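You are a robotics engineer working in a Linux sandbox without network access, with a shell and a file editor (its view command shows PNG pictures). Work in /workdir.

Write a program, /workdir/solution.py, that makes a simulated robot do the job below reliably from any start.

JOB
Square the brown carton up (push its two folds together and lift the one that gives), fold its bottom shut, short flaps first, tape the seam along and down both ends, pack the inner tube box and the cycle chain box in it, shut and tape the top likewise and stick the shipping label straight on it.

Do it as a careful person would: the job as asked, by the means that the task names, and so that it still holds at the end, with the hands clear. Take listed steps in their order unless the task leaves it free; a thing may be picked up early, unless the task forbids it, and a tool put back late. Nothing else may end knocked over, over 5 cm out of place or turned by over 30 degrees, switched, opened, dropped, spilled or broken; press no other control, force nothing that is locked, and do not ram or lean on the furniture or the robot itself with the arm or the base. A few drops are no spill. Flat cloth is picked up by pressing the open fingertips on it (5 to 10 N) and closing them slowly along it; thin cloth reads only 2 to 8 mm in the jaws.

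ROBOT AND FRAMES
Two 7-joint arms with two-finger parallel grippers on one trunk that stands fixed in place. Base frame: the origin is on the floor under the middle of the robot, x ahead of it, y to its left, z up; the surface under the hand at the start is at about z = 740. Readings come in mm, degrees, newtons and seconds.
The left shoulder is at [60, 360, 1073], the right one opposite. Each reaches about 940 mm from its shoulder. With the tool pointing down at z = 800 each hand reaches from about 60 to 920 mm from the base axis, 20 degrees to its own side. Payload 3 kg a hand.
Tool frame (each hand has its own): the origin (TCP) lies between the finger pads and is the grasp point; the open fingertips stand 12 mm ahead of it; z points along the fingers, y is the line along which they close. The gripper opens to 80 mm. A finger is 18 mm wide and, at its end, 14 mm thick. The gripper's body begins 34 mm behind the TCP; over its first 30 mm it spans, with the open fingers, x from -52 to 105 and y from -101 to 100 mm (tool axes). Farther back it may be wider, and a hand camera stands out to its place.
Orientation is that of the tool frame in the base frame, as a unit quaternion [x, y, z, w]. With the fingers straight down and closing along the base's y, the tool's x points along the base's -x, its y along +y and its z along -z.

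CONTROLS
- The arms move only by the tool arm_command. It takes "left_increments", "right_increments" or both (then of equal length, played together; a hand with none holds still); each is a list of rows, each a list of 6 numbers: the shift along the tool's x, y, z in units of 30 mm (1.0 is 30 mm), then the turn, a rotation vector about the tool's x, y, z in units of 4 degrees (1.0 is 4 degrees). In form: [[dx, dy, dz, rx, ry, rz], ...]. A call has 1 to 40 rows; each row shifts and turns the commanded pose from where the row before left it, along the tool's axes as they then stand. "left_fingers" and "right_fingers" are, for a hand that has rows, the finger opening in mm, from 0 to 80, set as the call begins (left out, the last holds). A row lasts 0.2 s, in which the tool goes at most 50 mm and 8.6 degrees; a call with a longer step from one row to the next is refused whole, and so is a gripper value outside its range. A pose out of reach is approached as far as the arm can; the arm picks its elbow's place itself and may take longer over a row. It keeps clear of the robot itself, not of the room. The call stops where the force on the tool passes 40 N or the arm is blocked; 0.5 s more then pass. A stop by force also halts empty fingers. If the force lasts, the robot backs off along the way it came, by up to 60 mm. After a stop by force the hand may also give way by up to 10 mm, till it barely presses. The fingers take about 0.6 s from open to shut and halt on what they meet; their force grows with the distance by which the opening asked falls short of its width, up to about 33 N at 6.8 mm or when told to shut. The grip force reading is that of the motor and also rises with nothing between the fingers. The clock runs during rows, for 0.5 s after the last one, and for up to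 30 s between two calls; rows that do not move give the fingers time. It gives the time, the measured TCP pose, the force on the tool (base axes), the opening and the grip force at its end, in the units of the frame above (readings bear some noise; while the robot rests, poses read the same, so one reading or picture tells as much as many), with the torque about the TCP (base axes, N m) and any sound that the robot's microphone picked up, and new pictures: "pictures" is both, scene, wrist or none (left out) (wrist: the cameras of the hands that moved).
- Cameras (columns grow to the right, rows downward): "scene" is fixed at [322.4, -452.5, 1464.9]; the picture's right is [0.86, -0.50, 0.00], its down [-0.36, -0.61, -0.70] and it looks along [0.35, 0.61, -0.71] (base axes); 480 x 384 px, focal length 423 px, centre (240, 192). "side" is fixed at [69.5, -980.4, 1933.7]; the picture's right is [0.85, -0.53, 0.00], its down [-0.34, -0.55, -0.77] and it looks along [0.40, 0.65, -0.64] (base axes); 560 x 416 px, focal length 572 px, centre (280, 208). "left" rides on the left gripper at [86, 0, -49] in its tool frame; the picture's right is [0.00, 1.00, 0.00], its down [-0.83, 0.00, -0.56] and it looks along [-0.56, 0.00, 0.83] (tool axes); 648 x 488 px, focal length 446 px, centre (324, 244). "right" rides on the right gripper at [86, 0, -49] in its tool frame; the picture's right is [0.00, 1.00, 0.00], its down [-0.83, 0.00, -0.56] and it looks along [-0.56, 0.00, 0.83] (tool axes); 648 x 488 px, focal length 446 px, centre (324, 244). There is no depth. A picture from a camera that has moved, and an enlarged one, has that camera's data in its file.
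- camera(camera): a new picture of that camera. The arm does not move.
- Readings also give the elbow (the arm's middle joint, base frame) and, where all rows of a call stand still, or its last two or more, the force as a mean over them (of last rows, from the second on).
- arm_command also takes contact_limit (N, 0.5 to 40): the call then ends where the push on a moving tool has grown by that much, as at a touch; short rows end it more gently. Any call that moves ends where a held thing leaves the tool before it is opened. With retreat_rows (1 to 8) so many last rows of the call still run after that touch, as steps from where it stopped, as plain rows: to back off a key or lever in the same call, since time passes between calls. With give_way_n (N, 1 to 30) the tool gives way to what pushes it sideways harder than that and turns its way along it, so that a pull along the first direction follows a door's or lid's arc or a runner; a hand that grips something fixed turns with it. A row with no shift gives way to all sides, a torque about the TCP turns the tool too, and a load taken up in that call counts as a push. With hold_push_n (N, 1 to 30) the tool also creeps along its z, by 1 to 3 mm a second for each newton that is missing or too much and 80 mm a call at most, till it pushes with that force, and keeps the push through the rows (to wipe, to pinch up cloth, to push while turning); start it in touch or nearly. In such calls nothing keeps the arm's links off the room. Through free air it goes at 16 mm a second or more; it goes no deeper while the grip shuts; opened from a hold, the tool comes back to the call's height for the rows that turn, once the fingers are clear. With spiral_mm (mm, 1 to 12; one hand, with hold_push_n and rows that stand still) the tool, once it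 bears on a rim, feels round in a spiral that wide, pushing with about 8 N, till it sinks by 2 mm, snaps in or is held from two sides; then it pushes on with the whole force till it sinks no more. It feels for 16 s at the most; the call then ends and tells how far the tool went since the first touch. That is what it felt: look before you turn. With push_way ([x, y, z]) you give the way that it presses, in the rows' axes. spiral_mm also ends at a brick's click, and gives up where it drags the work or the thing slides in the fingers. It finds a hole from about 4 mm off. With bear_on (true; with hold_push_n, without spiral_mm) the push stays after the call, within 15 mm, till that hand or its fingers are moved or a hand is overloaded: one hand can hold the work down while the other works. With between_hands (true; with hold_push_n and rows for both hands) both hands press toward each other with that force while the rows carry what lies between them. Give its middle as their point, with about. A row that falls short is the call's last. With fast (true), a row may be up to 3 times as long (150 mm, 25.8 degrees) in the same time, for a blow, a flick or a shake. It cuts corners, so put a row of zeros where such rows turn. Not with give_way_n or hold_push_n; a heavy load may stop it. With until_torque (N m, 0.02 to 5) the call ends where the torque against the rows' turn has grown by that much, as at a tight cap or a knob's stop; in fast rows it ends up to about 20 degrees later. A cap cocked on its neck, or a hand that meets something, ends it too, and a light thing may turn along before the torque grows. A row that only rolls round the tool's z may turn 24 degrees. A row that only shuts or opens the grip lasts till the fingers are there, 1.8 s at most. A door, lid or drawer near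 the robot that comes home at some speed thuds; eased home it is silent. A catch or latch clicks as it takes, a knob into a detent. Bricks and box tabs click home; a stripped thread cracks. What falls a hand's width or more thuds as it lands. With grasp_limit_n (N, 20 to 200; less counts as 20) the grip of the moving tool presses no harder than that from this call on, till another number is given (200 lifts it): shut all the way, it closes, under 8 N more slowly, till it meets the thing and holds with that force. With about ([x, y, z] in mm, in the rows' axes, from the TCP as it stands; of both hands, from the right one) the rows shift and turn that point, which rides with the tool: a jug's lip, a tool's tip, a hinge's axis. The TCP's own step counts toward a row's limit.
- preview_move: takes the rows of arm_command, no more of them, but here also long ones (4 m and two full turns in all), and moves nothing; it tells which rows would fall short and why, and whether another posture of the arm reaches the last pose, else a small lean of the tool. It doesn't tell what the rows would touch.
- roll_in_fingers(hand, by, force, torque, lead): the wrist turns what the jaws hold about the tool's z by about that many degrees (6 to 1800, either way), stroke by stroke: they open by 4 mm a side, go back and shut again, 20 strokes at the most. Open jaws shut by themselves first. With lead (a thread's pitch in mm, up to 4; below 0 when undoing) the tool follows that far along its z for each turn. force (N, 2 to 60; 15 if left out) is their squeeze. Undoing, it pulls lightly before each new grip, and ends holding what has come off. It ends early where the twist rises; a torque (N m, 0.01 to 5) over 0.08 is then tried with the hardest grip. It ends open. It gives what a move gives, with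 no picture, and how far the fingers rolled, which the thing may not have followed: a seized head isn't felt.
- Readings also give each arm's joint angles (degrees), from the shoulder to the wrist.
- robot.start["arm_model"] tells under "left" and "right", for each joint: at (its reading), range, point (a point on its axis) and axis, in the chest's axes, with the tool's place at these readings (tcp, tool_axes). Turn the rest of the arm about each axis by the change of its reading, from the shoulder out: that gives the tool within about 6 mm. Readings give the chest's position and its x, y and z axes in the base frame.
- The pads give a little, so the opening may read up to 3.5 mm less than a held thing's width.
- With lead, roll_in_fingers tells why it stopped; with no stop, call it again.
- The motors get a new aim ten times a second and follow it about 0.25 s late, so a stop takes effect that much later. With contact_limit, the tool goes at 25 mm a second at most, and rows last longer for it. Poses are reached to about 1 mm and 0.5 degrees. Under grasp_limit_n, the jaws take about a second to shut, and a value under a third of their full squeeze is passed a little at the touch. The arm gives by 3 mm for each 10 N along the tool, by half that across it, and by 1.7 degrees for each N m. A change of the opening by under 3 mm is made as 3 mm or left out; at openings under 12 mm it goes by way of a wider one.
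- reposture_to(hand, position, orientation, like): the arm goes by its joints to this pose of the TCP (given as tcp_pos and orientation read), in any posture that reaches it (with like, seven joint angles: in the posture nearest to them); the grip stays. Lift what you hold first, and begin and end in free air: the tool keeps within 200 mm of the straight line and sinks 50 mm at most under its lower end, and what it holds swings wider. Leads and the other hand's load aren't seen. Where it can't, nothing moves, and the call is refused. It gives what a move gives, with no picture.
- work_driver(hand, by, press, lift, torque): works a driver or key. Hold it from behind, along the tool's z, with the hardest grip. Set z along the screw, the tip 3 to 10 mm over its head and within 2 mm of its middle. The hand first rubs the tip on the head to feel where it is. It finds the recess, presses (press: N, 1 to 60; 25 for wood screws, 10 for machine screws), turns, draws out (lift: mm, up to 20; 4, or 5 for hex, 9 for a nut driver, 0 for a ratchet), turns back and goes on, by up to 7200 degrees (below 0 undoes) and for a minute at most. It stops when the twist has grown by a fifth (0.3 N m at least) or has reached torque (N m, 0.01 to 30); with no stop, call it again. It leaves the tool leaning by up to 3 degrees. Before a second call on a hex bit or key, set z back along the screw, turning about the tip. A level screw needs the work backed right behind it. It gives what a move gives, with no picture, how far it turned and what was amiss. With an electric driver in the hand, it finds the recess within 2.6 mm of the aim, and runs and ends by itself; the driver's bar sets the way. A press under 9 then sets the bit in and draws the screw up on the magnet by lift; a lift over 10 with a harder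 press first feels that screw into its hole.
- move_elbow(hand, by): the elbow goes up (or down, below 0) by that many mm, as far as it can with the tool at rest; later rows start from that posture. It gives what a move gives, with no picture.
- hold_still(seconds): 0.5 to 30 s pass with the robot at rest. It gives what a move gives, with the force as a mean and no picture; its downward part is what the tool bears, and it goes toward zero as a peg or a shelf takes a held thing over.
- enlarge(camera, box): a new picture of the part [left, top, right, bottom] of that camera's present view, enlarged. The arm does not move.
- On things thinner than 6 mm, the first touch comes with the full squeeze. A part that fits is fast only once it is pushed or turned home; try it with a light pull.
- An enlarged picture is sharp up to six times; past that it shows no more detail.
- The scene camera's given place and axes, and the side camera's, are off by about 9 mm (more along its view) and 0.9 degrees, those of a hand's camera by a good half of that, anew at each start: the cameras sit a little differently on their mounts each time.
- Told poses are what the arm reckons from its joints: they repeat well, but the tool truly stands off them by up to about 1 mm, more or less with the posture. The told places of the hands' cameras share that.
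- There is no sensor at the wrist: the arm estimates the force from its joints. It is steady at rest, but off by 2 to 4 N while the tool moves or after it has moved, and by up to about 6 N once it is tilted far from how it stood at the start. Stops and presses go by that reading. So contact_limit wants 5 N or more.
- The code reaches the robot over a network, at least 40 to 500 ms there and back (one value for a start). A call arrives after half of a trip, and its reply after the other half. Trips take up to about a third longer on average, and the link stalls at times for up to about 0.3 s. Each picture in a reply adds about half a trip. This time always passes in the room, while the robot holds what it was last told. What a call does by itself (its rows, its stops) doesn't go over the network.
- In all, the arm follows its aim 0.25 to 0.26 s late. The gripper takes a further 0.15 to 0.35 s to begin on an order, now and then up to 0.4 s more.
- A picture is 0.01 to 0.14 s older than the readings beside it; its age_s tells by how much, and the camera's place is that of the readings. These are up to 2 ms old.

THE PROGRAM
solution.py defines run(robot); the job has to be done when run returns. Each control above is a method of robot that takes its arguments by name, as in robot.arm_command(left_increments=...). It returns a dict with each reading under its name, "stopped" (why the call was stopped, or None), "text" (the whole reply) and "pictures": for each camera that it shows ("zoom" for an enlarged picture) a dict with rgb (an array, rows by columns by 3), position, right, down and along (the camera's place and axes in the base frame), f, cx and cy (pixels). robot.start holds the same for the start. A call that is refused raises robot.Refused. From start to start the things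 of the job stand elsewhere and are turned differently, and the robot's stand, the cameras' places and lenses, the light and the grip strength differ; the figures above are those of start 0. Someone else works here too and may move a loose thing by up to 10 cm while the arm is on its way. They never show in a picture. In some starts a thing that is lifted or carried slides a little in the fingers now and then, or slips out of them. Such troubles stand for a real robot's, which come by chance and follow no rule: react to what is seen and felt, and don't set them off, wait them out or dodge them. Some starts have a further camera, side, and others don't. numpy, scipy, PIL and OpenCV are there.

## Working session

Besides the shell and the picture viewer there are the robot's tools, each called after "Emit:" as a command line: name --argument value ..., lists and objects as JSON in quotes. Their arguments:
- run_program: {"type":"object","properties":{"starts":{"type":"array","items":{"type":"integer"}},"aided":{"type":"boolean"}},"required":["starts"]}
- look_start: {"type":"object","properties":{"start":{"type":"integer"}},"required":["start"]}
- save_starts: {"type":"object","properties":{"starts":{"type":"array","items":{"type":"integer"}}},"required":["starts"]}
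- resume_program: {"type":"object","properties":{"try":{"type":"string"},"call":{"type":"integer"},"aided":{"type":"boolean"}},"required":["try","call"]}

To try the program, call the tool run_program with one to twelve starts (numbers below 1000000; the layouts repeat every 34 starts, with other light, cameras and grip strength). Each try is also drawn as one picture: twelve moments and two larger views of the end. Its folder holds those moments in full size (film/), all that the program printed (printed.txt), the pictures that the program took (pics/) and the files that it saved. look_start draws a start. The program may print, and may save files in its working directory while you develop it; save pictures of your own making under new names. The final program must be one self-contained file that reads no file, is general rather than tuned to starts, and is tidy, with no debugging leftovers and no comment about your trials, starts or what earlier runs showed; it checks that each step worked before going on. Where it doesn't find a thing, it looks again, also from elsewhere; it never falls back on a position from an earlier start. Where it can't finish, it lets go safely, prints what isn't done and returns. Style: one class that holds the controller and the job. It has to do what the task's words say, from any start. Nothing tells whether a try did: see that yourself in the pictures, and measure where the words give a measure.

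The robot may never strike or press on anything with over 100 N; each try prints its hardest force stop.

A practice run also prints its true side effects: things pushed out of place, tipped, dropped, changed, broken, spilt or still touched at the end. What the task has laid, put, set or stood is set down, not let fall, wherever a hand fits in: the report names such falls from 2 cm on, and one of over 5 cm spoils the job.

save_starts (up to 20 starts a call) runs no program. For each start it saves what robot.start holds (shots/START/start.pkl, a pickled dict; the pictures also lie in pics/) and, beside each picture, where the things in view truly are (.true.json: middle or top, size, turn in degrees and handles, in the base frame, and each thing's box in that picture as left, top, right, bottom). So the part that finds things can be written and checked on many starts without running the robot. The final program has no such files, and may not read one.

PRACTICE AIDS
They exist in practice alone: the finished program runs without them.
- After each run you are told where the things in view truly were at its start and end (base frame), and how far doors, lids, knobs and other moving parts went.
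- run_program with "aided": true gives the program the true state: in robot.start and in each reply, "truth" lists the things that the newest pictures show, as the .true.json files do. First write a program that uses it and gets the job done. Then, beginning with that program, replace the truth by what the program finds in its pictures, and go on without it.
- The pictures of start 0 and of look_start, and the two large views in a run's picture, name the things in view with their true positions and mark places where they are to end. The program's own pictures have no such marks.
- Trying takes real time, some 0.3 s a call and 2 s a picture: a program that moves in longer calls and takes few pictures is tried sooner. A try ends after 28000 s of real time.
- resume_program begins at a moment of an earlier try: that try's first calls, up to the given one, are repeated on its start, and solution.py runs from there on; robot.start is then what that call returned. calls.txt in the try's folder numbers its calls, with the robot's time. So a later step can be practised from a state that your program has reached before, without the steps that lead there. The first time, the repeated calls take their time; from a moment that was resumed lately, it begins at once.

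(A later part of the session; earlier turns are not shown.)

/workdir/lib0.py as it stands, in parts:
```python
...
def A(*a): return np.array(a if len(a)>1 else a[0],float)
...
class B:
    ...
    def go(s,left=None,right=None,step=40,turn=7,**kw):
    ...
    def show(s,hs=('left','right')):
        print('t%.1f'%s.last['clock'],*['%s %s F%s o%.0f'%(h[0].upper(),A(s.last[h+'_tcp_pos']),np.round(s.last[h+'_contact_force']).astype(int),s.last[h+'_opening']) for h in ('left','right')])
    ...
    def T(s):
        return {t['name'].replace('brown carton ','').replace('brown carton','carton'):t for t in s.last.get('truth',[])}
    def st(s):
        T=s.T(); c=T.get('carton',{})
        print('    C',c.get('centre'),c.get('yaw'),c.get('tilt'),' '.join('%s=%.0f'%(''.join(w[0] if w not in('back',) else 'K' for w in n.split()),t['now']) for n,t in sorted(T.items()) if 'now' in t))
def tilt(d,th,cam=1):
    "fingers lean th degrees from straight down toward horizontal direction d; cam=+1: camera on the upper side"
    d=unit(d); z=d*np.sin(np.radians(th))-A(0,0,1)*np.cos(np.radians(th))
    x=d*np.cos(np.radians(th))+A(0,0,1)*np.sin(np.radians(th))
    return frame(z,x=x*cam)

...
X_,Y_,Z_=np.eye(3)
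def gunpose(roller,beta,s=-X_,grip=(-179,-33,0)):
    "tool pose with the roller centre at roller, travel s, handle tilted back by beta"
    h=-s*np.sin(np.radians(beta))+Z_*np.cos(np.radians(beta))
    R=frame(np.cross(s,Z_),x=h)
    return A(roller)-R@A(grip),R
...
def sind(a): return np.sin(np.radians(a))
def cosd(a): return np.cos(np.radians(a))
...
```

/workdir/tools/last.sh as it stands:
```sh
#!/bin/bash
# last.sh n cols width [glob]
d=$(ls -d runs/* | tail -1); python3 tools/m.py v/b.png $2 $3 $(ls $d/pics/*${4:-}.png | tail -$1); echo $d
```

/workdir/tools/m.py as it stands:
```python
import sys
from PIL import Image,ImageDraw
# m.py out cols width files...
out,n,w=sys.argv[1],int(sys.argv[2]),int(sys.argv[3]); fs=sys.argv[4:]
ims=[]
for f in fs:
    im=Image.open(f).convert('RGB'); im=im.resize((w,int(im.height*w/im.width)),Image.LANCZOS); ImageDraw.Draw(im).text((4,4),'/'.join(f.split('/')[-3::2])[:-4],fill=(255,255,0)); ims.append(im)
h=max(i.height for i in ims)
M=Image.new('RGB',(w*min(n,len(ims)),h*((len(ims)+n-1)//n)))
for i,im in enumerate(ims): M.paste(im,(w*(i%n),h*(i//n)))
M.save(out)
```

View /workdir/v/a.png

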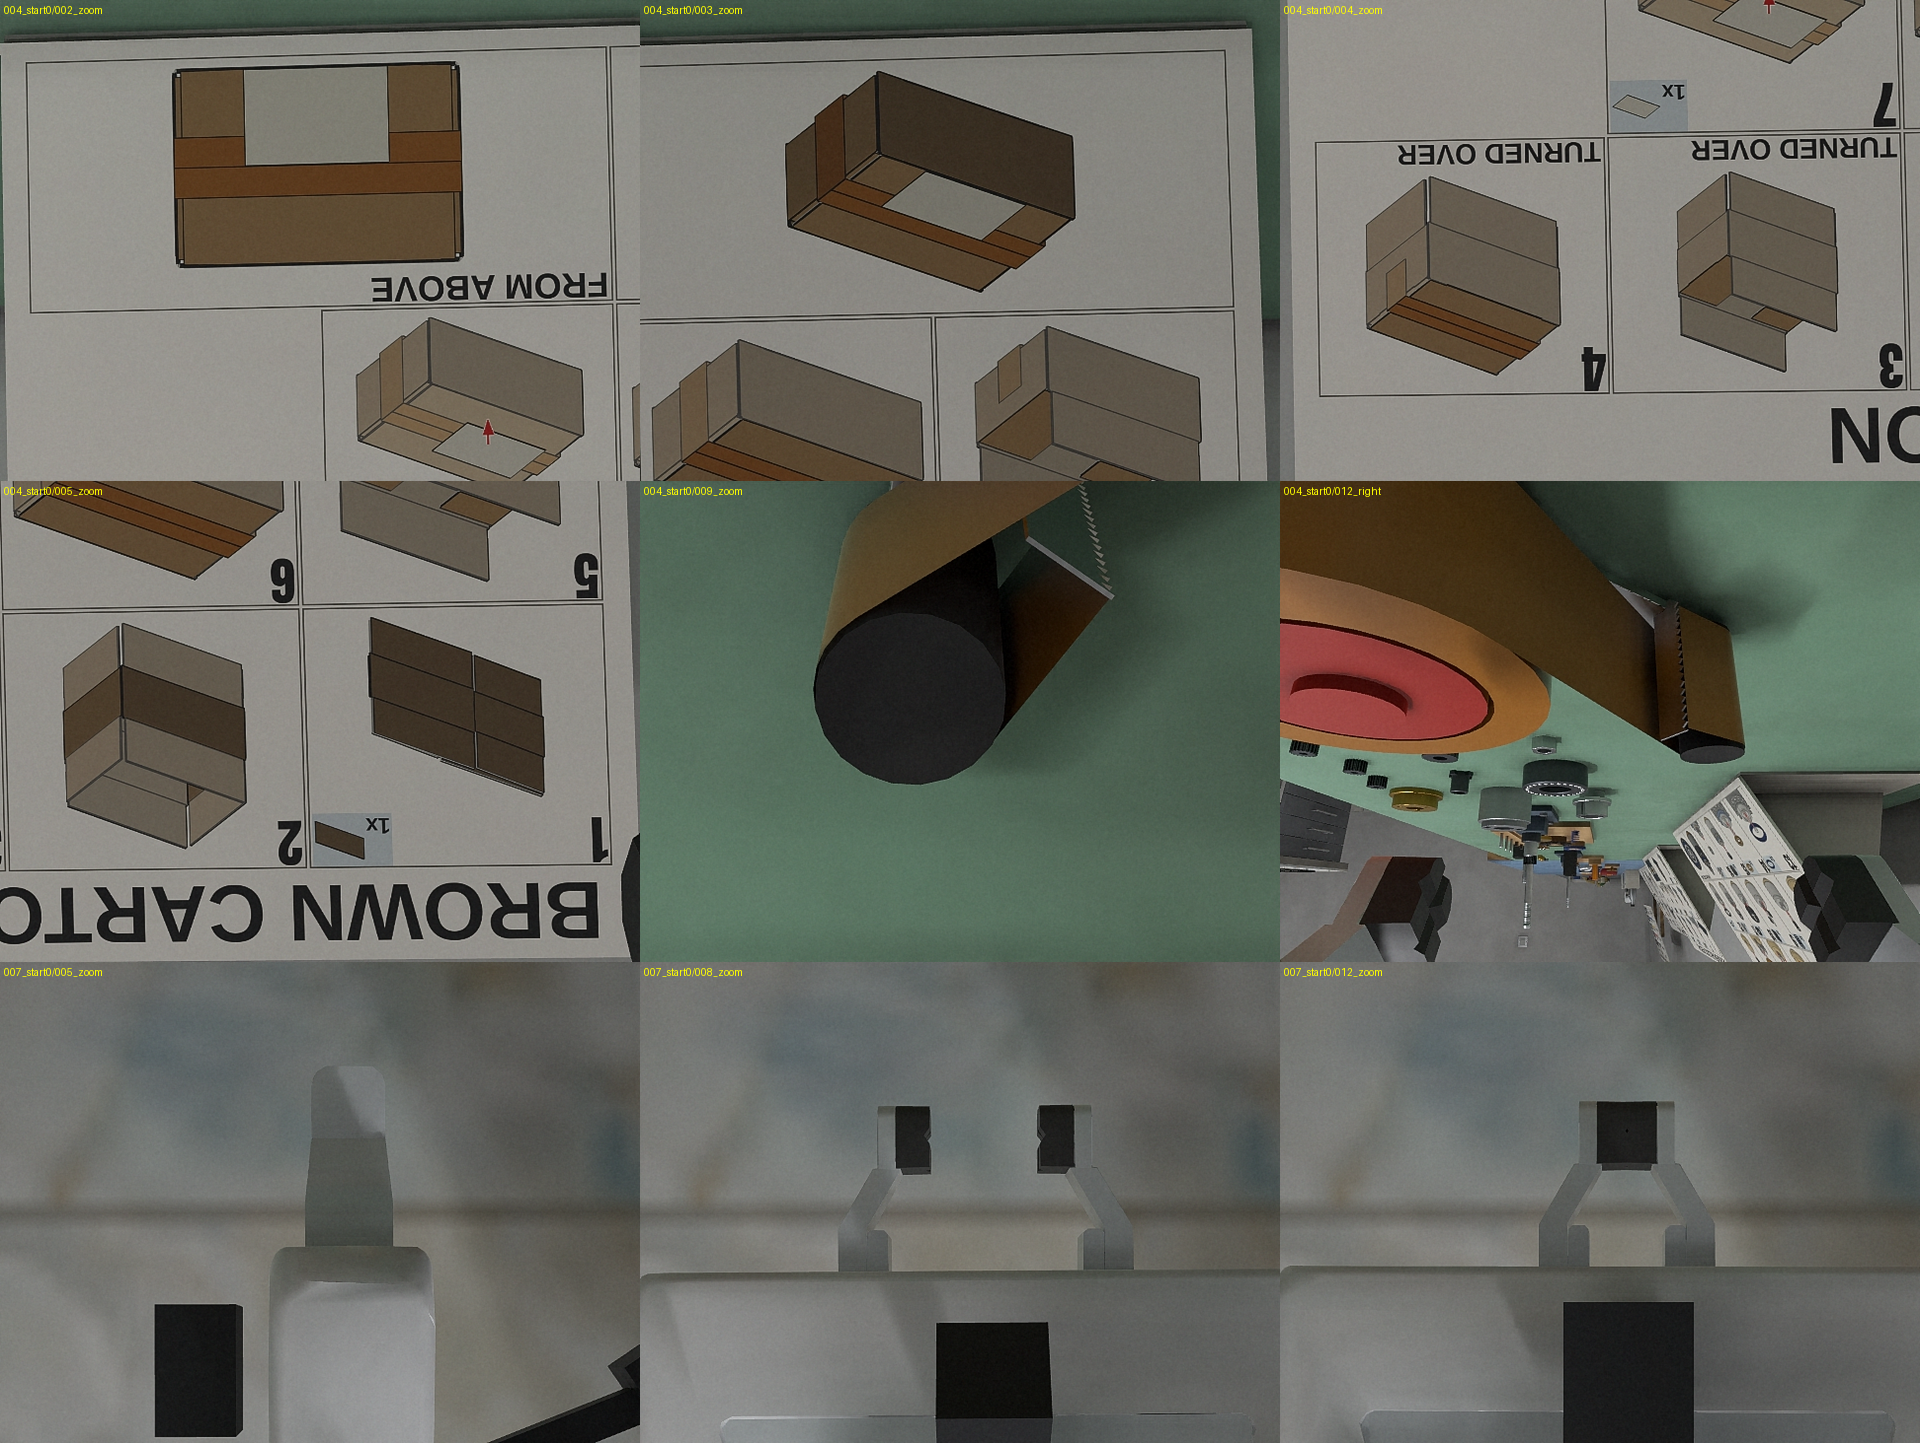

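```bash
cd /workdir; python3 tools/m.py v/a.png 3 640 runs/003_start0/pics/001_right.png runs/003_start0/pics/003_right.png runs/003_start0/pics/004_right.png runs/004_start0/pics/008_right.png runs/004_start0/pics/016_right.png runs/012_start0/pics/012_left.png runs/012_start0/pics/018_left.png runs/013_start0/pics/046_zoom.png runs/039_start9/pics/098_zoom.png
```

```text
(no output)
```

View /workdir/v/a.png

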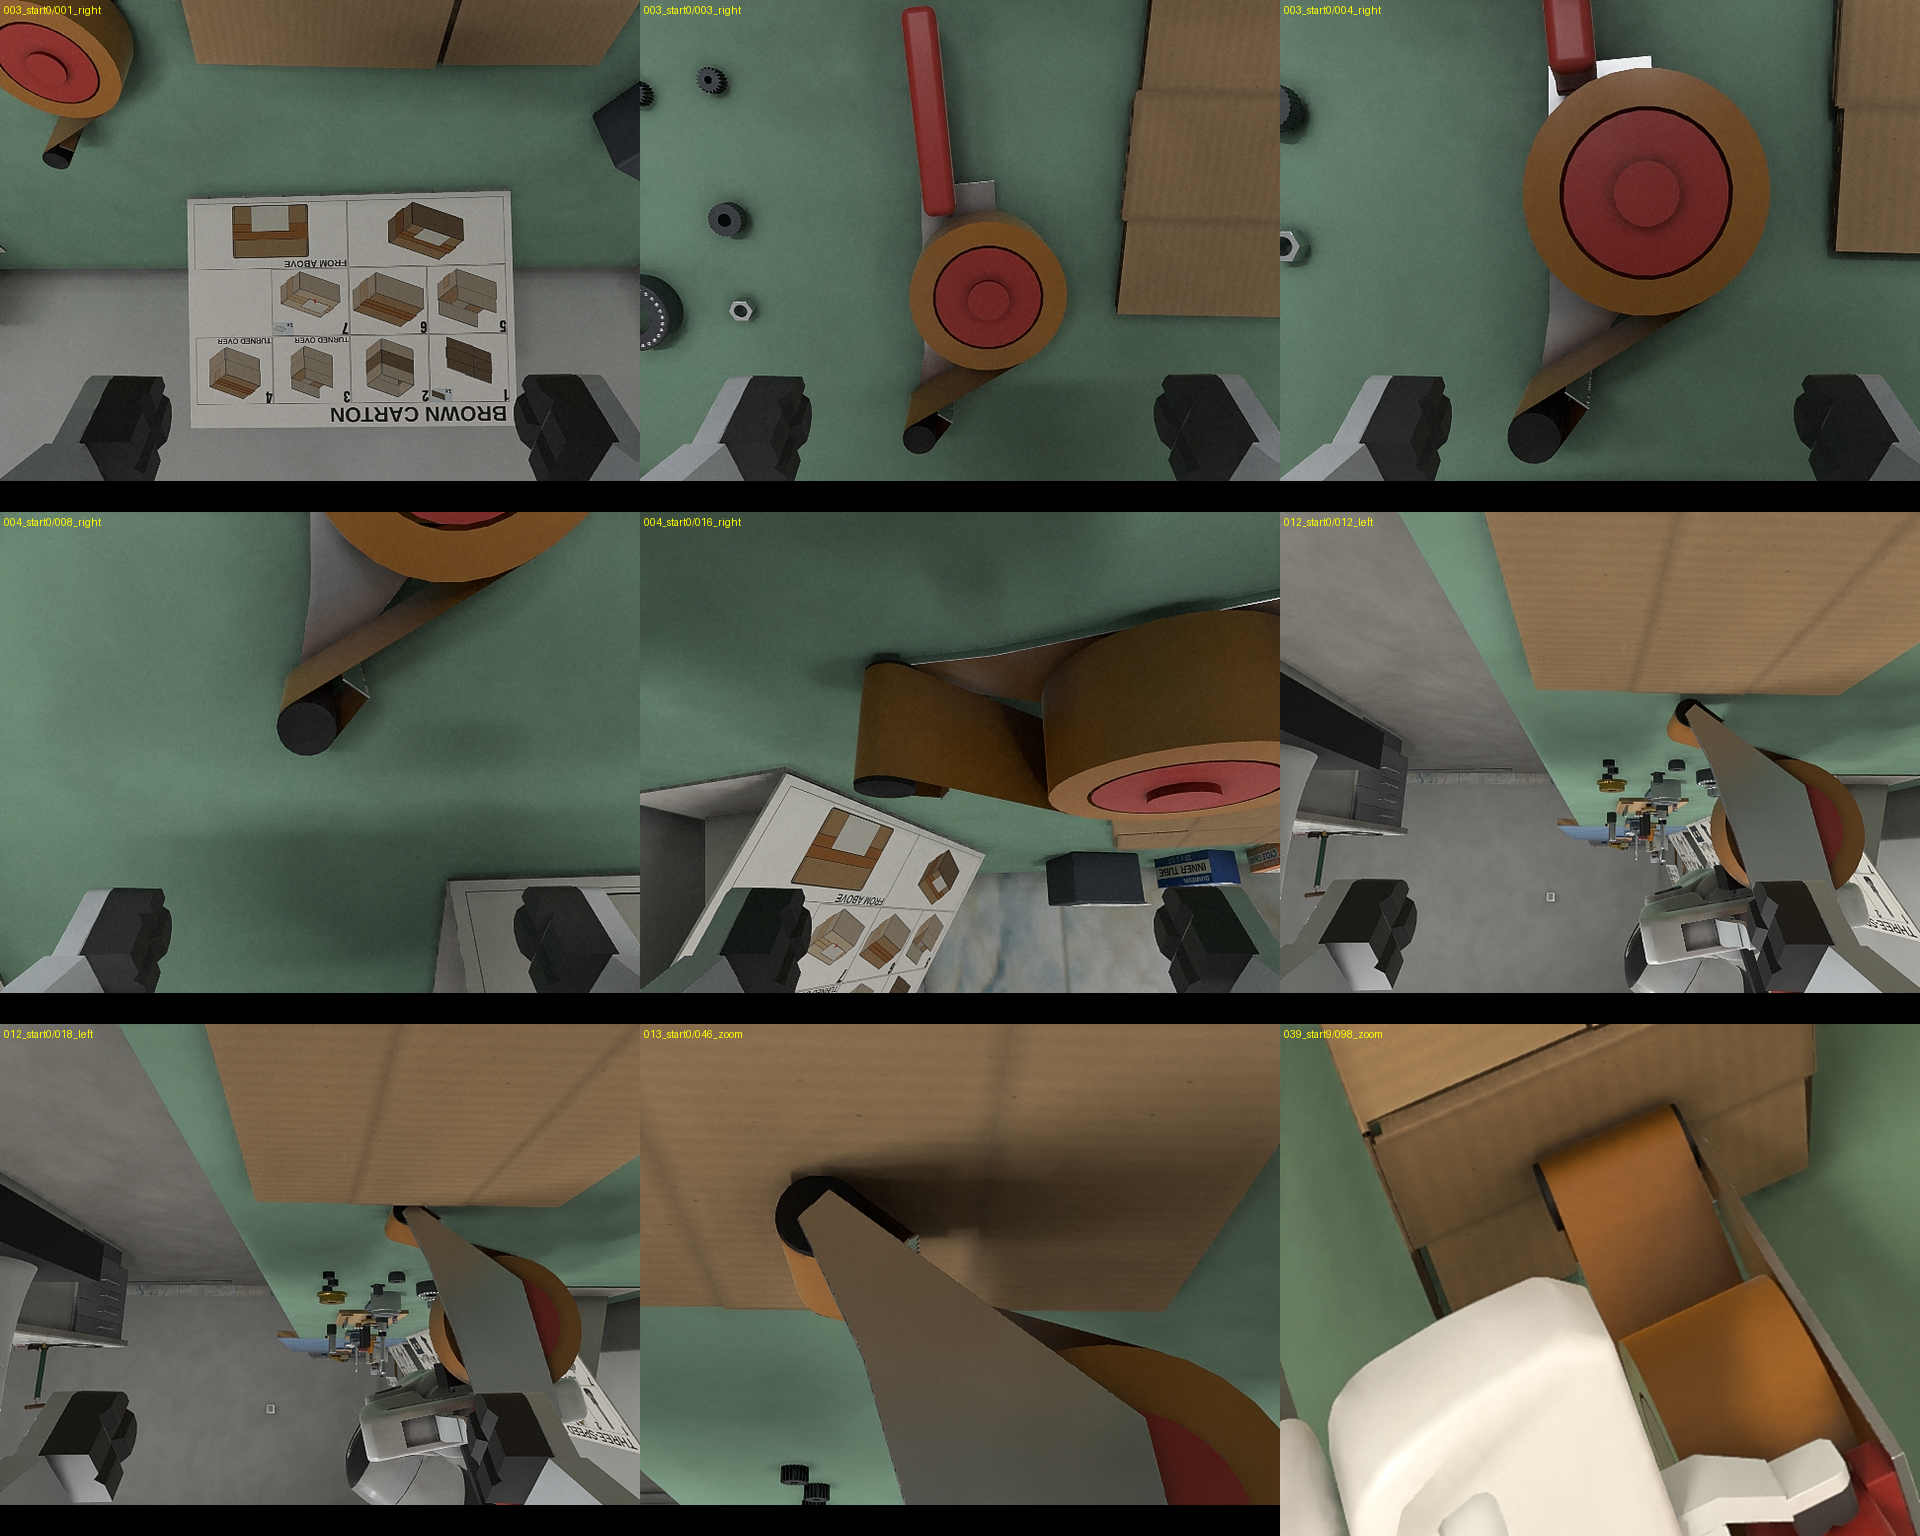

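```bash
cd /workdir; cat runs/013_start0/printed.txt | cut -c1-200; echo; cat runs/038_start9/printed.txt | cut -c1-220 | tail -32; sed -n '/^def main/,$p' runs/038_start9/solution.py; tail -12 runs/038_start9/calls.txt | cut -c1-150
```

```text
t38.2 L [600.3 214.9 850.6] F[ 2 -1  2] o80 R [ 582.2 -150.6  967.5] F[ 0  3 -5] o22
t43.1 L [600.4 215.2 768.4] F[ 2 -1  1] o80 R [752.2 -19.8 941.7] F[ 1  4 -5] o22
t44.3 L [600.4 215.  762.3] F[-5  1 22] o80 R [751.7 -20.1 942. ] F[ 1  4 -5] o22
t46.3 L [600.5 215.  762.6] F[-1  0 11] o80 R [752.  -20.1 941.7] F[ 1  4 -5] o22
ight_finger_force: 32.9
right_joint angles: [5.0, 53.3, 10.1, 79.4, 91.5, 76.3, 56.0]
right_elbow: [359.0, -319.0, 1197.1]
left joints allow a turn about the tool's z of: [340.0, -70.0]
chest position: [-0.2, -0.2, 1073.1]
chest axes: [[1.0, 0.0, 0.0001], [0.0, 1.0, 0.0001], [-0.0001, -0.0001, 1.0]]
t47.4 L [600.6 215.  762.5] F[-2  1 14] o80 R [752.2 -20.7 936.7] F[ 1  4 -4] o22
t48.4 L [600.6 215.  762.5] F[-2  0 13] o80 R [752.4 -20.5 935.8] F[2 4 2] o22
t49.3 L [600.6 215.  762.6] F[-1  0 13] o80 R [753.  -20.6 935.4] F[2 4 5] o22
t50.5 L [600.6 215.  762.6] F[-1  0 13] o80 R [742.6 -19.7 935.7] F[1 6 5] o22
[-0.39, 0.3, -0.05] 22.0
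t52.1 L [600.7 215.  762.6] F[ 0  0 12] o80 R [723.1 -19.8 935.7] F[2 7 8] o22
[-0.48, 0.17, -0.21] 22.0
t54.0 L [600.7 215.  762.6] F[-1  0 12] o80 R [693.5 -19.5 935.3] F[1 4 8] o22
[-0.23, 0.23, -0.29] 22.0
t56.0 L [600.8 215.  762.6] F[-1  0 12] o80 R [663.9 -19.8 934.8] F[3 4 8] o22
[-0.25, 0.26, -0.08] 22.0
[{'name': 'red tape gun', 'centre': [674.0, -19.0, 894.0], 'size': [307.0, 125.0, 58.0], 'yaw': 180.0, 'tilt': 90, 'foot_top_z': [732.0, 1057.0], 'handles': [[674.0, -19.0, 989.0]]}]
t63.7 L [628.4 191.2 907.8] F[ 1 -2  2] o80 R [663.4 -20.2 933.5] F[1 4 5] o22

    C [446.0, 90.0, 861.0] -90.0 90 Kbf=-0 Kw=90 fbf=0 ftf=0 lbf=69 ltf=0 lw=90 rbf=69 rtf=0 rw=90
    C [445.0, 89.0, 861.0] -90.0 90 Kbf=90 Ktf=1 Kw=90 fbf=68 ftf=2 lbf=90 ltf=0 lw=90 rbf=90 rtf=0 rw=90
t153.1 L [523.6 180.8 922.6] F[-1 -1 21] o70 R [554.3  -4.  922.4] F[ 2  2 16] o0
    C [448.0, 89.0, 861.0] -90.0 90 Kbf=90 Ktf=2 Kw=90 fbf=90 ftf=-0 lbf=90 ltf=0 lw=90 rbf=90 rtf=0 rw=90
t169.7 L [524.  180.7 922.5] F[ 0 -1 21] o70 R [ 566.5 -262.2 1168.4] F[ 2 -1 -6] o22
[0.0, -8.2, 10.3, 113.3, 1.4, 75.3, 4.9]
posture 3.2262924646459794 [  3.2 158.8  11.1   0. ] [  30.5  -33.3  -20.4  160.2 -160.6   42.8   24.2]
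None [29.6, -33.0, -19.4, 160.1, -160.3, 42.8, 24.6]
t177.9 L [523.7 180.6 922.6] F[ 0  0 22] o70 R [ 521.2 -228.7  950.4] F[-2  3 -8] o22
[38.9, 2.9, -13.4, 161.4, -153.7, 75.5, 43.5]
t180.4 L [523.9 180.7 922.6] F[ 0  0 20] o70 R [ 521.  -200.7  949.7] F[-2  3 -8] o22
t181.6 L [523.9 180.6 922.6] F[ 0  0 21] o70 R [ 522.  -194.4  950. ] F[-2 -3 -8] o22
t182.8 L [524.  181.1 923.8] F[ 0  1 24] o70 R [ 521.1 -188.8  949.9] F[-2 -6 -6] o22
{'name': 'red tape gun', 'centre': [522.0, -170.0, 910.0], 'size': [307.0, 125.0, 58.0], 'yaw': 90.0, 'tilt': 90, 'foot_top_z': [762.0, 1058.0], 'handles': [[522.0, -229.0, 985.0]]}
t185.8 L [524.2 181.2 923.9] F[ 0  1 24] o70 R [ 521.7 -187.9  967.1] F[ -2  -1 -10] o22
t187.4 L [524.1 181.2 923.8] F[ 0  1 24] o70 R [ 521.6 -187.3  985. ] F[-1 -1 -8] o22
t194.2 L [524.1 181.2 923.8] F[ 0  1 24] o70 R [ 521.4 -118.  1068.2] F[-3 -1 -8] o22
t196.2 L [524.5 181.7 924.9] F[ 0  2 26] o70 R [ 521.3  -81.3 1079.9] F[ 0 -4 -7] o24
t198.2 L [524.5 181.9 925.2] F[-1  3 27] o70 R [ 521.5  -42.3 1079.2] F[-1 -4 -6] o28
t200.6 L [524.9 182.7 926.5] F[ 0  5 31] o70 R [ 521.6    5.3 1079.8] F[  0 -10  -5] o34
    C [447.0, 107.0, 875.0] -90.0 90 Kbf=90 Ktf=2 Kw=90 fbf=90 ftf=0 lbf=90 ltf=0 lw=90 rbf=90 rtf=0 rw=90
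{'name': 'red tape gun', 'centre': [522.0, -25.0, 1039.0], 'size': [307.0, 125.0, 58.0], 'yaw': -91.0, 'tilt': 90, 'foot_top_z': [874.0, 1204.0], 'handles': [[523.0, 19.0, 1123.0]]}
def main(robot):
    b=B(robot); b.quiet=True
    c,u,f,sh=box(b); c[2]=907; b.st(); e=-u
    longflaps(b,c,e,f); c[2]=909
    G=rot(Z_,5); p=A(602,-183,769)+G@A(-38,-17,0); R=frame(-Z_,x=-G[:,0])
    b.go(right=[(p+Z_*260,R),(p+Z_*60,R)],right_fingers=60); b.go(right=[(p,R)],step=12); b.grip('right',0)
    b.go(right=[(p+Z_*400+A(0,-60,0),R)],step=20); b.show(); print(b.last['right_joint angles'])
    P=lambda al,h,be:gunpose(c+e*al+Z_*h,be,s=e)
    b0=50
    posture(b,'right',[P(-220,130,b0),P(-160,-50,b0),P(-125,-50,b0),P(-125,0,b0),P(-112,12,20),P(-60,12,10),P(90,12,0),P(125,0,-50),P(125,-55,-50)],[(A(0,0,1,740),15)])
    b.pic('side')
    b.go(right=[P(-160,-48,b0)],step=20); b.show(); b.pic('side'); print(b.last['right_joint angles'])
    for al in (-132,-124,-117):
        b.go(right=[P(al,-48,b0)],step=5); b.show()
    b.pic('side'); b.pic('scene'); b.pic('right'); print(b.T().get('red tape gun'))
    for h in (-30,-12):
        b.go(right=[P(-117,h,b0)],step=5); b.show()
    b.go(right=[P(-113.5-5*cosd(a),5*sind(a)-1,b0-a/3) for a in (0,30,60,90)],step=4); b.show()
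    for al in (-90,-50,0):
        b.go(right=[P(al,7,15)],step=7); b.show()
    b.pic('side'); b.pic('scene'); b.pic('right'); b.st(); print(b.T().get('red tape gun'))
70 183.1 s camera
71 183.5 s camera
72 184.0 s camera
73 185.8 s arm_command
74 187.4 s arm_command
75 194.2 s arm_command
76 196.2 s arm_command
77 198.2 s arm_command
78 200.6 s arm_command
79 200.9 s camera
80 201.3 s camera
81 201.8 s camera
```

```bash
cd /workdir
cat > exp.py <<'E'
def zoom(b,cam,p,half=60):
    P=b.pic(cam); d=A(p)-A(P['position']); z=d@A(P['along']); u=P['cx']+P['f']*(d@A(P['right']))/z; v=P['cy']+P['f']*(d@A(P['down']))/z
    b.r.enlarge(camera=cam,box=[int(u-half),int(v-half*.8),int(u+half),int(v+half*.8)])
def gunst(b,c,e):
    b.pic('side'); g=b.T().get('red tape gun')
    if not g: return
    ce,h=A(g['centre']),A(g['handles'][0]); d=h-ce; a=np.degrees(np.arctan2(-(d@e),d[2]))+10.25
    Xg=e*sind(a)-Z_*cosd(a); Yg=-(e*cosd(a)+Z_*sind(a)); r=ce+141*Xg-50*Yg-c
    print('    roller al %.0f h %.0f beta %.0f'%(r@e,r[2],a), 'C',b.T().get('carton',{}).get('centre'))
def main(robot):
    b=B(robot); b.quiet=True; b.abort=False
    c=A(525,89,909); e=Y_
    P=lambda al,h,be:gunpose(c+e*al+Z_*h,be,s=e)
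    b.cmd['right']=P(-160,-48,50)
    b.go(right=[P(-160,30,50),P(-95,35,10)],step=20); b.show()
    for h in (18,12,8,5):
        b.go(right=[P(-95,h,10)],step=4); b.show(); gunst(b,c,e)
    for al in (-90,-80,-65,-45,-25):
        b.go(right=[P(al,5,10)],step=4); b.show(); gunst(b,c,e)
        print([l for l in b.last['text'].split('\n') if 'sound' in l or 'hear' in l])
    zoom(b,'scene',(523,10,909))
    for h in (15,30,50,80):
        b.go(right=[P(-25,h,10)],step=4); b.show(); gunst(b,c,e)
    zoom(b,'scene',(523,10,909)); zoom(b,'side',(523,10,909),45); b.pic('left'); print(list(b.T())); b.st()
E
cat kin.py lib0.py exp.py > solution.py
```

```text
(no output)
```

Emit:
resume_program --try "038_start9" --call 66 --aided true

```text
start 9: the program ran to its end; ended at 211 s after 34 calls; force stops 0; side effects: spares carton back bottom is still touched; spares carton front bottom is still touched; spares gun is still touched; picture: runs/040_start9/film.png
truly, at the start (base frame, mm): brown carton middle [578.0, 195.0, 742.0], turned -90.0 degrees; inner tube box middle [561.0, 505.0, 764.0], turned -116.0 degrees; brown carton inside top [538.0, 195.0, 818.0], turned -90.0 degrees; cycle chain box middle [463.0, 425.0, 756.0], turned -95.0 degrees; shipping label middle [683.0, 435.0, 815.0], turned -90.0 degrees; brown carton back bottom flap middle [494.0, 45.0, 751.0], turned to 0.0 degrees (shut 90.0, open 0.0); brown carton back wall middle [578.0, 45.0, 751.0], turned to 178.0 degrees (shut 90.0, open 0.0); brown carton front bottom flap middle [494.0, 195.0, 742.0], turned to 0.0 degrees (shut 90.0, open 0.0); brown carton left bottom flap middle [498.0, 230.0, 748.0], turned to 0.0 degrees (shut 90.0, open 0.0); brown carton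 left wall middle [578.0, 230.0, 748.0], turned to 2.0 degrees (shut 90.0, open 0.0); brown carton back top flap middle [662.0, 45.0, 751.0], turned to 0.0 degrees (shut 90.0, open 0.0); brown carton front top flap middle [662.0, 195.0, 742.0], turned to 0.0 degrees (shut 90.0, open 0.0); red tape gun middle [602.0, -183.0, 769.0], turned 5.0 degrees; brown carton left top flap middle [658.0, 230.0, 748.0], turned to 0.0 degrees (shut 90.0, open 0.0)
truly, at the end (base frame, mm): brown carton middle [447.0, 89.0, 861.0], turned -90.0 degrees; inner tube box middle [561.0, 505.0, 764.0], turned -116.0 degrees; brown carton inside top [524.0, 90.0, 901.0], turned -90.0 degrees; shipping label middle [683.0, 435.0, 815.0], turned -90.0 degrees; brown carton left bottom flap middle [523.0, 163.0, 903.0], turned to 90.0 degrees (shut 90.0, open 0.0); red tape gun middle [521.0, -8.0, 1116.0], turned 92.0 degrees; brown carton front bottom flap middle [485.0, 89.0, 907.0], turned to 90.3 degrees (shut 90.0, open 0.0); brown carton back bottom flap middle [562.0, 89.0, 907.0], turned to 90.3 degrees (shut 90.0, open 0.0); brown carton back wall middle [601.0, 89.0, 861.0], turned to 90.4 degrees (shut 90.0, open 0.0); brown carton right bottom flap middle [524.0, 16.0, 903.0], turned to 90.0 degrees (shut 90.0, open 0.0); brown carton back top flap middle [599.0, 89.0, 778.0], turned to 1.6 degrees (shut 90.0, open 0.0); brown carton front top flap middle [447.0, 89.0, 778.0], turned to 0.6 degrees (shut 90.0, open 0.0); brown carton right wall middle [524.0, -23.0, 861.0], turned to 89.6 degrees (shut 90.0, open 0.0); brown carton right top flap middle [524.0, -23.0, 782.0], turned to 0.0 degrees (shut 90.0, open 0.0); label feeder middle [709.0, 435.0, 777.0], turned -90.0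 degrees; carton leaflet middle [947.0, 120.0, 873.0], turned -90.0 degrees
truly, parts that move: brown carton back bottom flap turns from 90 (shut) to 0 (open) degrees: 0 at the start, -0.2 to 90.3 on the way, 90.3 at the end; brown carton back wall turns from 90 (shut) to 0 (open) degrees: 178 at the start, 90.2 to 178 on the way, 90.4 at the end; brown carton front bottom flap turns from 90 (shut) to 0 (open) degrees: 0 at the start, 0 to 90.3 on the way, 90.3 at the end; brown carton left bottom flap turns from 90 (shut) to 0 (open) degrees: 0 at the start, 0 to 102.4 on the way, 90 at the end; brown carton left wall turns from 90 (shut) to 0 (open) degrees: 2 at the start, 2 to 89.8 on the way, 89.6 at the end; brown carton back top flap turns from 90 (shut) to 0 (open) degrees: 0 at the start, 0 to 2.3 on the way, 1.6 at the end; brown carton front top flap turns from 90 (shut) to 0 (open) degrees: 0 at the start, 0 to 2.3 on the way, 0.6 at the end; brown carton left top flap turns from 90 (shut) to 0 (open) degrees: 0 at the start, 0 to 0 on the way, 0 at the end
t182.0 L [524.  180.7 922.6] F[ 0  1 20] o70 R [ 520.7  -68.2 1113.5] F[ 0  4 -9] o22
t183.8 L [523.9 180.7 922.6] F[ 0  1 20] o70 R [ 520.4  -68.6 1097. ] F[ 0  4 -8] o22
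    roller al -95 h 14 beta 10 C [448.0, 89.0, 861.0]
t185.6 L [523.8 180.7 922.5] F[ 0  1 20] o70 R [ 520.9  -68.7 1093. ] F[-2  4 -2] o22
    roller al -91 h 12 beta 11 C [448.0, 89.0, 861.0]
t187.1 L [523.7 180.7 922.5] F[ 0  1 20] o70 R [ 521.2  -69.4 1092.3] F[-1  2  5] o22
    roller al -90 h 12 beta 11 C [448.0, 89.0, 861.0]
t188.5 L [523.7 180.7 922.5] F[ 0  1 20] o70 R [ 521.6  -68.7 1091.1] F[-1  2 10] o22
    roller al -88 h 12 beta 12 C [448.0, 89.0, 861.0]
t190.1 L [523.7 180.7 922.5] F[ 0  1 20] o70 R [ 521.9  -64.6 1091. ] F[-2  2  9] o22
    roller al -84 h 12 beta 12 C [448.0, 89.0, 861.0]
[]
t191.9 L [523.7 180.7 922.5] F[ 0  1 20] o70 R [ 521.7  -54.8 1091. ] F[-2  2  8] o22
    roller al -72 h 12 beta 13 C [447.0, 89.0, 861.0]
['heard: rip']
t194.0 L [523.7 180.6 922.5] F[ 0  1 20] o70 R [ 521.2  -39.2 1090.8] F[-2  0  6] o22
    roller al -56 h 11 beta 13 C [447.0, 89.0, 861.0]
[]
t196.3 L [523.7 180.6 922.5] F[ 0  1 20] o70 R [ 521.3  -19.7 1090.8] F[-1  2  7] o22
    roller al -39 h 12 beta 12 C [447.0, 89.0, 861.0]
['heard: rip']
t198.6 L [523.7 180.7 922.5] F[ 0  1 20] o70 R [ 521.3   -0.  1090.3] F[0 3 9] o22
    roller al -17 h 11 beta 13 C [447.0, 89.0, 861.0]
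['heard: rip']
t201.3 L [524.  180.7 922.5] F[ 0  1 20] o70 R [ 520.1    0.8 1093. ] F[ -1   3 -10] o22
    roller al -24 h 11 beta 10 C [447.0, 89.0, 861.0]
t203.3 L [524.  180.8 922.5] F[ 0  1 20] o70 R [ 520.8    1.  1108.6] F[-3  3 -8] o22
    roller al -24 h 26 beta 10 C [447.0, 89.0, 861.0]
t205.5 L [523.9 180.8 922.6] F[ 0  1 20] o70 R [ 521.     1.3 1128.4] F[ 1  3 -9] o22
    roller al -21 h 48 beta 11 C [447.0, 89.0, 861.0]
t208.4 L [524.  180.8 922.6] F[ 0  0 20] o70 R [ 520.9    1.4 1158.9] F[ -2   6 -10] o22
    roller al -21 h 78 beta 11 C [447.0, 89.0, 861.0]
['carton', 'inner tube box', 'inside', 'cycle chain box', 'shipping label', 'left bottom flap', 'left wall', 'red tape gun', 'front bottom flap', 'back bottom flap', 'back wall', 'left top flap', 'right bottom flap', 'back top flap', 'front top flap', 'right wall']
    C [447.0, 89.0, 861.0] -90.0 90 Kbf=90 Ktf=2 Kw=90 fbf=90 ftf=1 lbf=90 ltf=0 lw=90 rbf=90 rw=90
```

```bash
cd /workdir; bash tools/last.sh 7 3 640
```

```text
runs/040_start9
```

View /workdir/v/b.png

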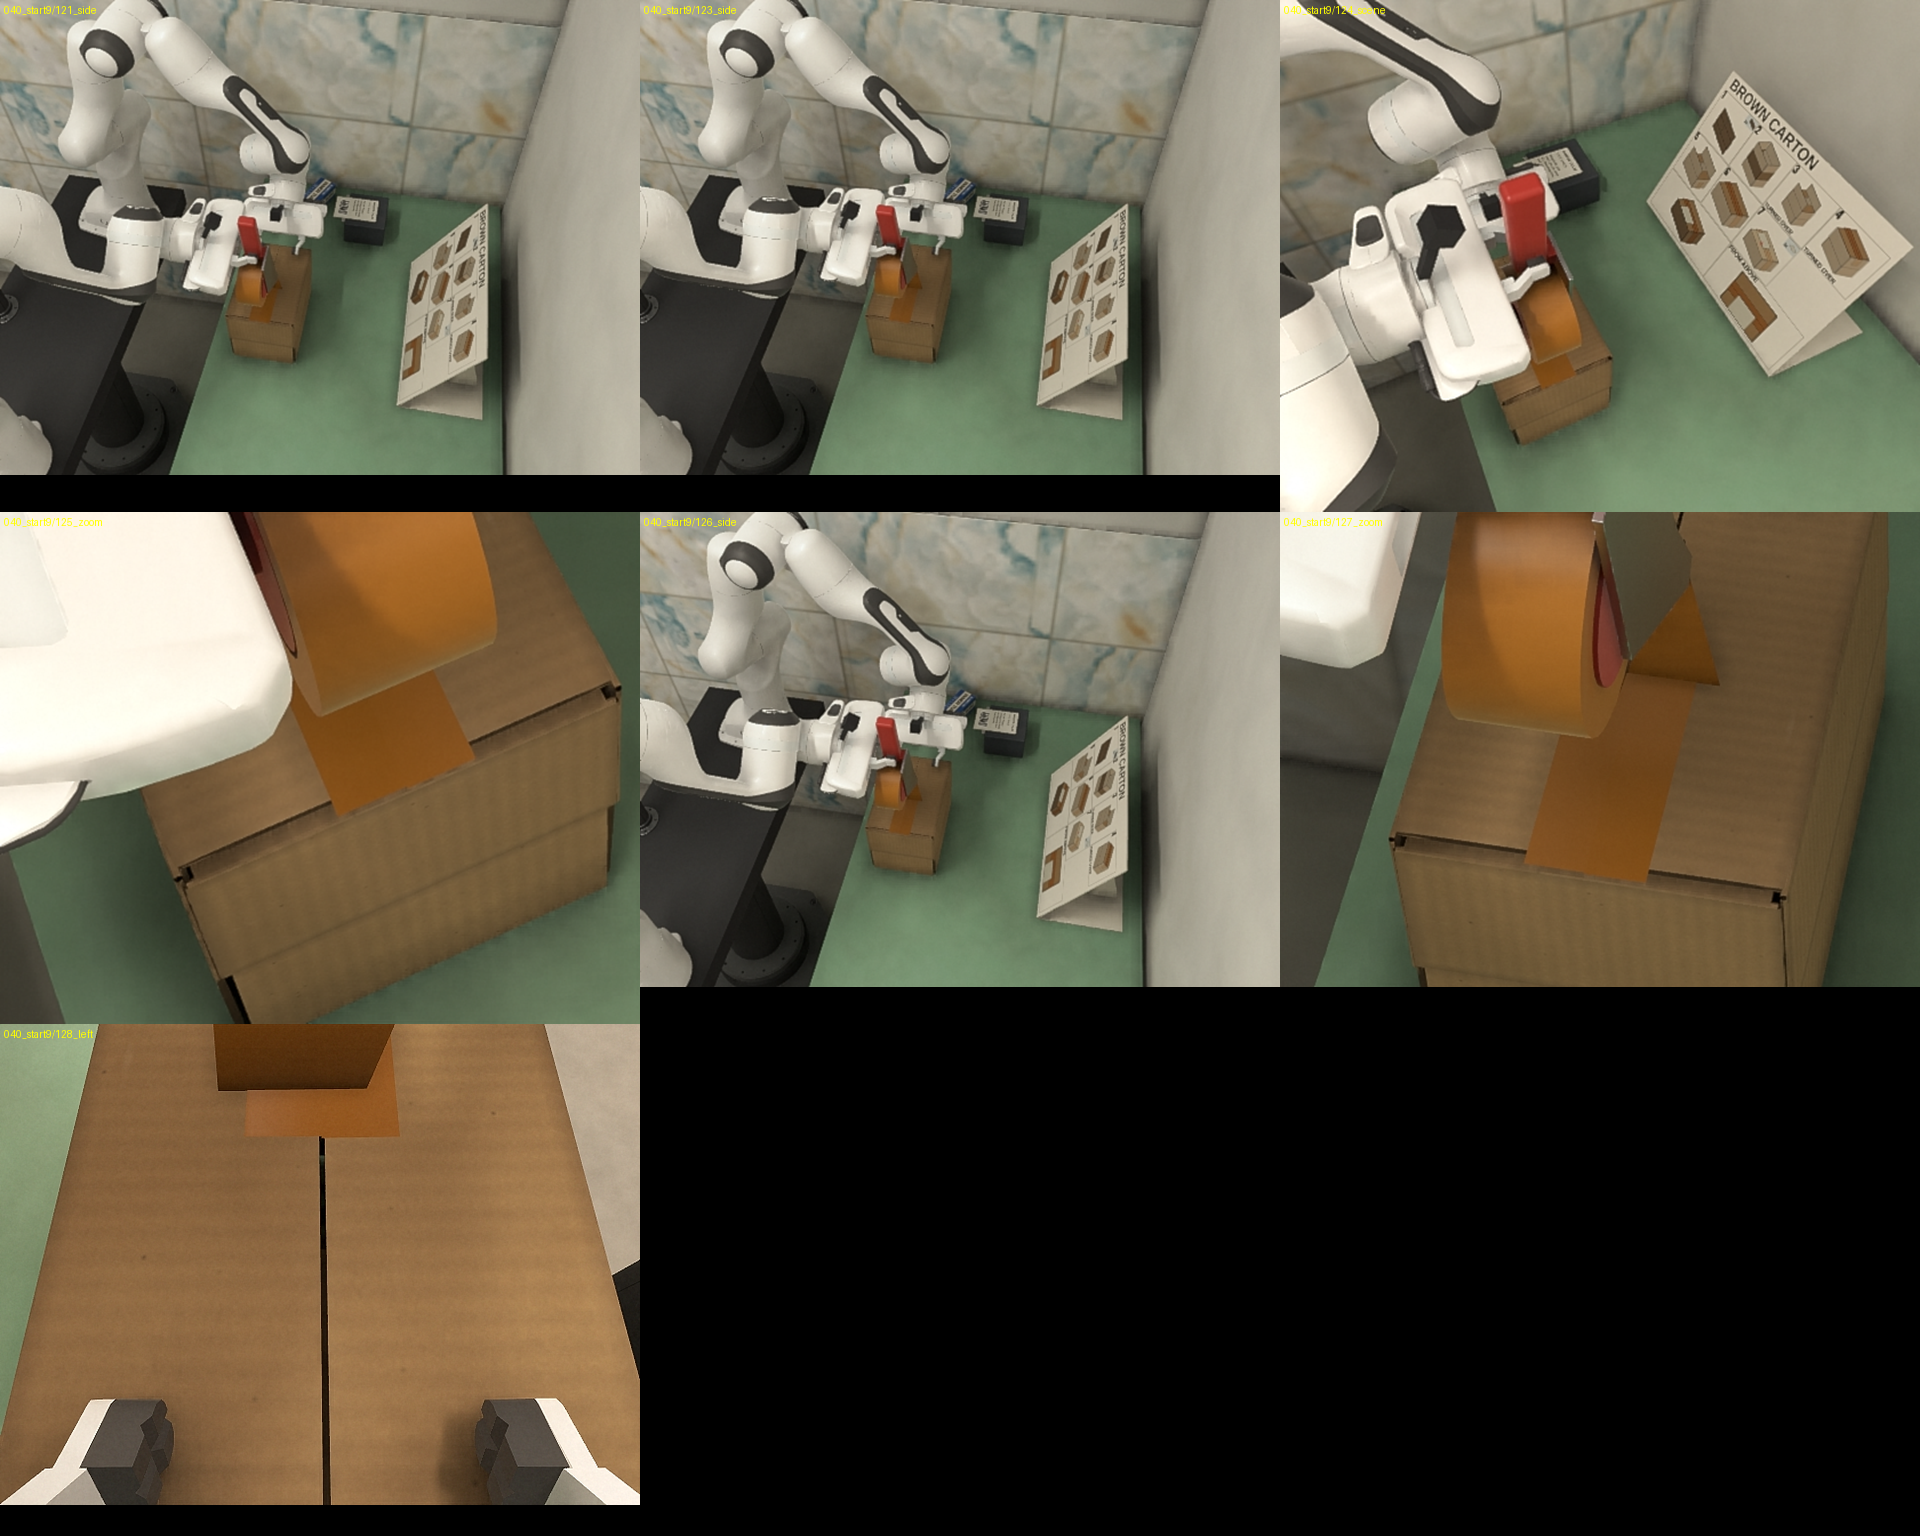

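```bash
cd /workdir
cat >> lib0.py <<'E'
def zoom(b,cam,p,half=60):
    P=b.pic(cam); d=A(p)-A(P['position']); z=d@A(P['along']); u=P['cx']+P['f']*(d@A(P['right']))/z; v=P['cy']+P['f']*(d@A(P['down']))/z
    b.r.enlarge(camera=cam,box=[int(u-half),int(v-half*.8),int(u+half),int(v+half*.8)])
def gunst(b,c,e):
    hd=[l for l in b.last['text'].split('\n') if 'heard' in l]; b.pic('side'); g=b.T().get('red tape gun')
    if not g: return
    ce,h=A(g['centre']),A(g['handles'][0]); d=h-ce; a=np.degrees(np.arctan2(-(d@e),d[2]))+10.25
    Xg=e*sind(a)-Z_*cosd(a); Yg=-(e*cosd(a)+Z_*sind(a)); r=ce+141*Xg-50*Yg-c; k=b.T().get('carton',{})
    print('   R',A(b.last['right_tcp_pos']),np.round(b.last['right_contact_force']),'o%.0f'%b.last['right_opening'],'L',np.round(b.last['left_contact_force']),'roller al %.0f h %.0f beta %.0f'%(r@e,r[2],a),'x',ce[0],h[0],g['tilt'],'C',k.get('centre'),hd)
E
cat > exp.py <<'E'
def main(robot):
    b=B(robot); b.quiet=True; b.abort=False
    c=A(524,89,909); e=Y_
    P=lambda al,h,be:gunpose(c+e*al+Z_*h-X_*6,be,s=e)
    RL=tilt(-e,30,1); tip=lambda h,al:(c+e*al+Z_*h-RL@A(-7,0,11),RL)
    b.go(left=[(b.cmd['left'][0]+Z_*60,None),tip(60,0),tip(30,0)],step=10); b.go(left=[tip(-6,0)],step=6); b.pic('side'); b.st(); b.show()
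    b.go(right=[P(-150,-40,30)],step=10); gunst(b,c,e)
    for al in (-130,-126,-122,-119):
        b.go(right=[P(al,-40,30)],step=4); gunst(b,c,e)
    for h in (-35,-25,-15):
        b.go(right=[P(-119,h,30)],step=4); gunst(b,c,e)
    b.go(right=[P(-170,-15,30)],step=6); gunst(b,c,e)
    zoom(b,'scene',(523,-50,880)); zoom(b,'side',(523,-50,880),45)
E
cat kin.py lib0.py exp.py > solution.py
```

```text
(no output)
```

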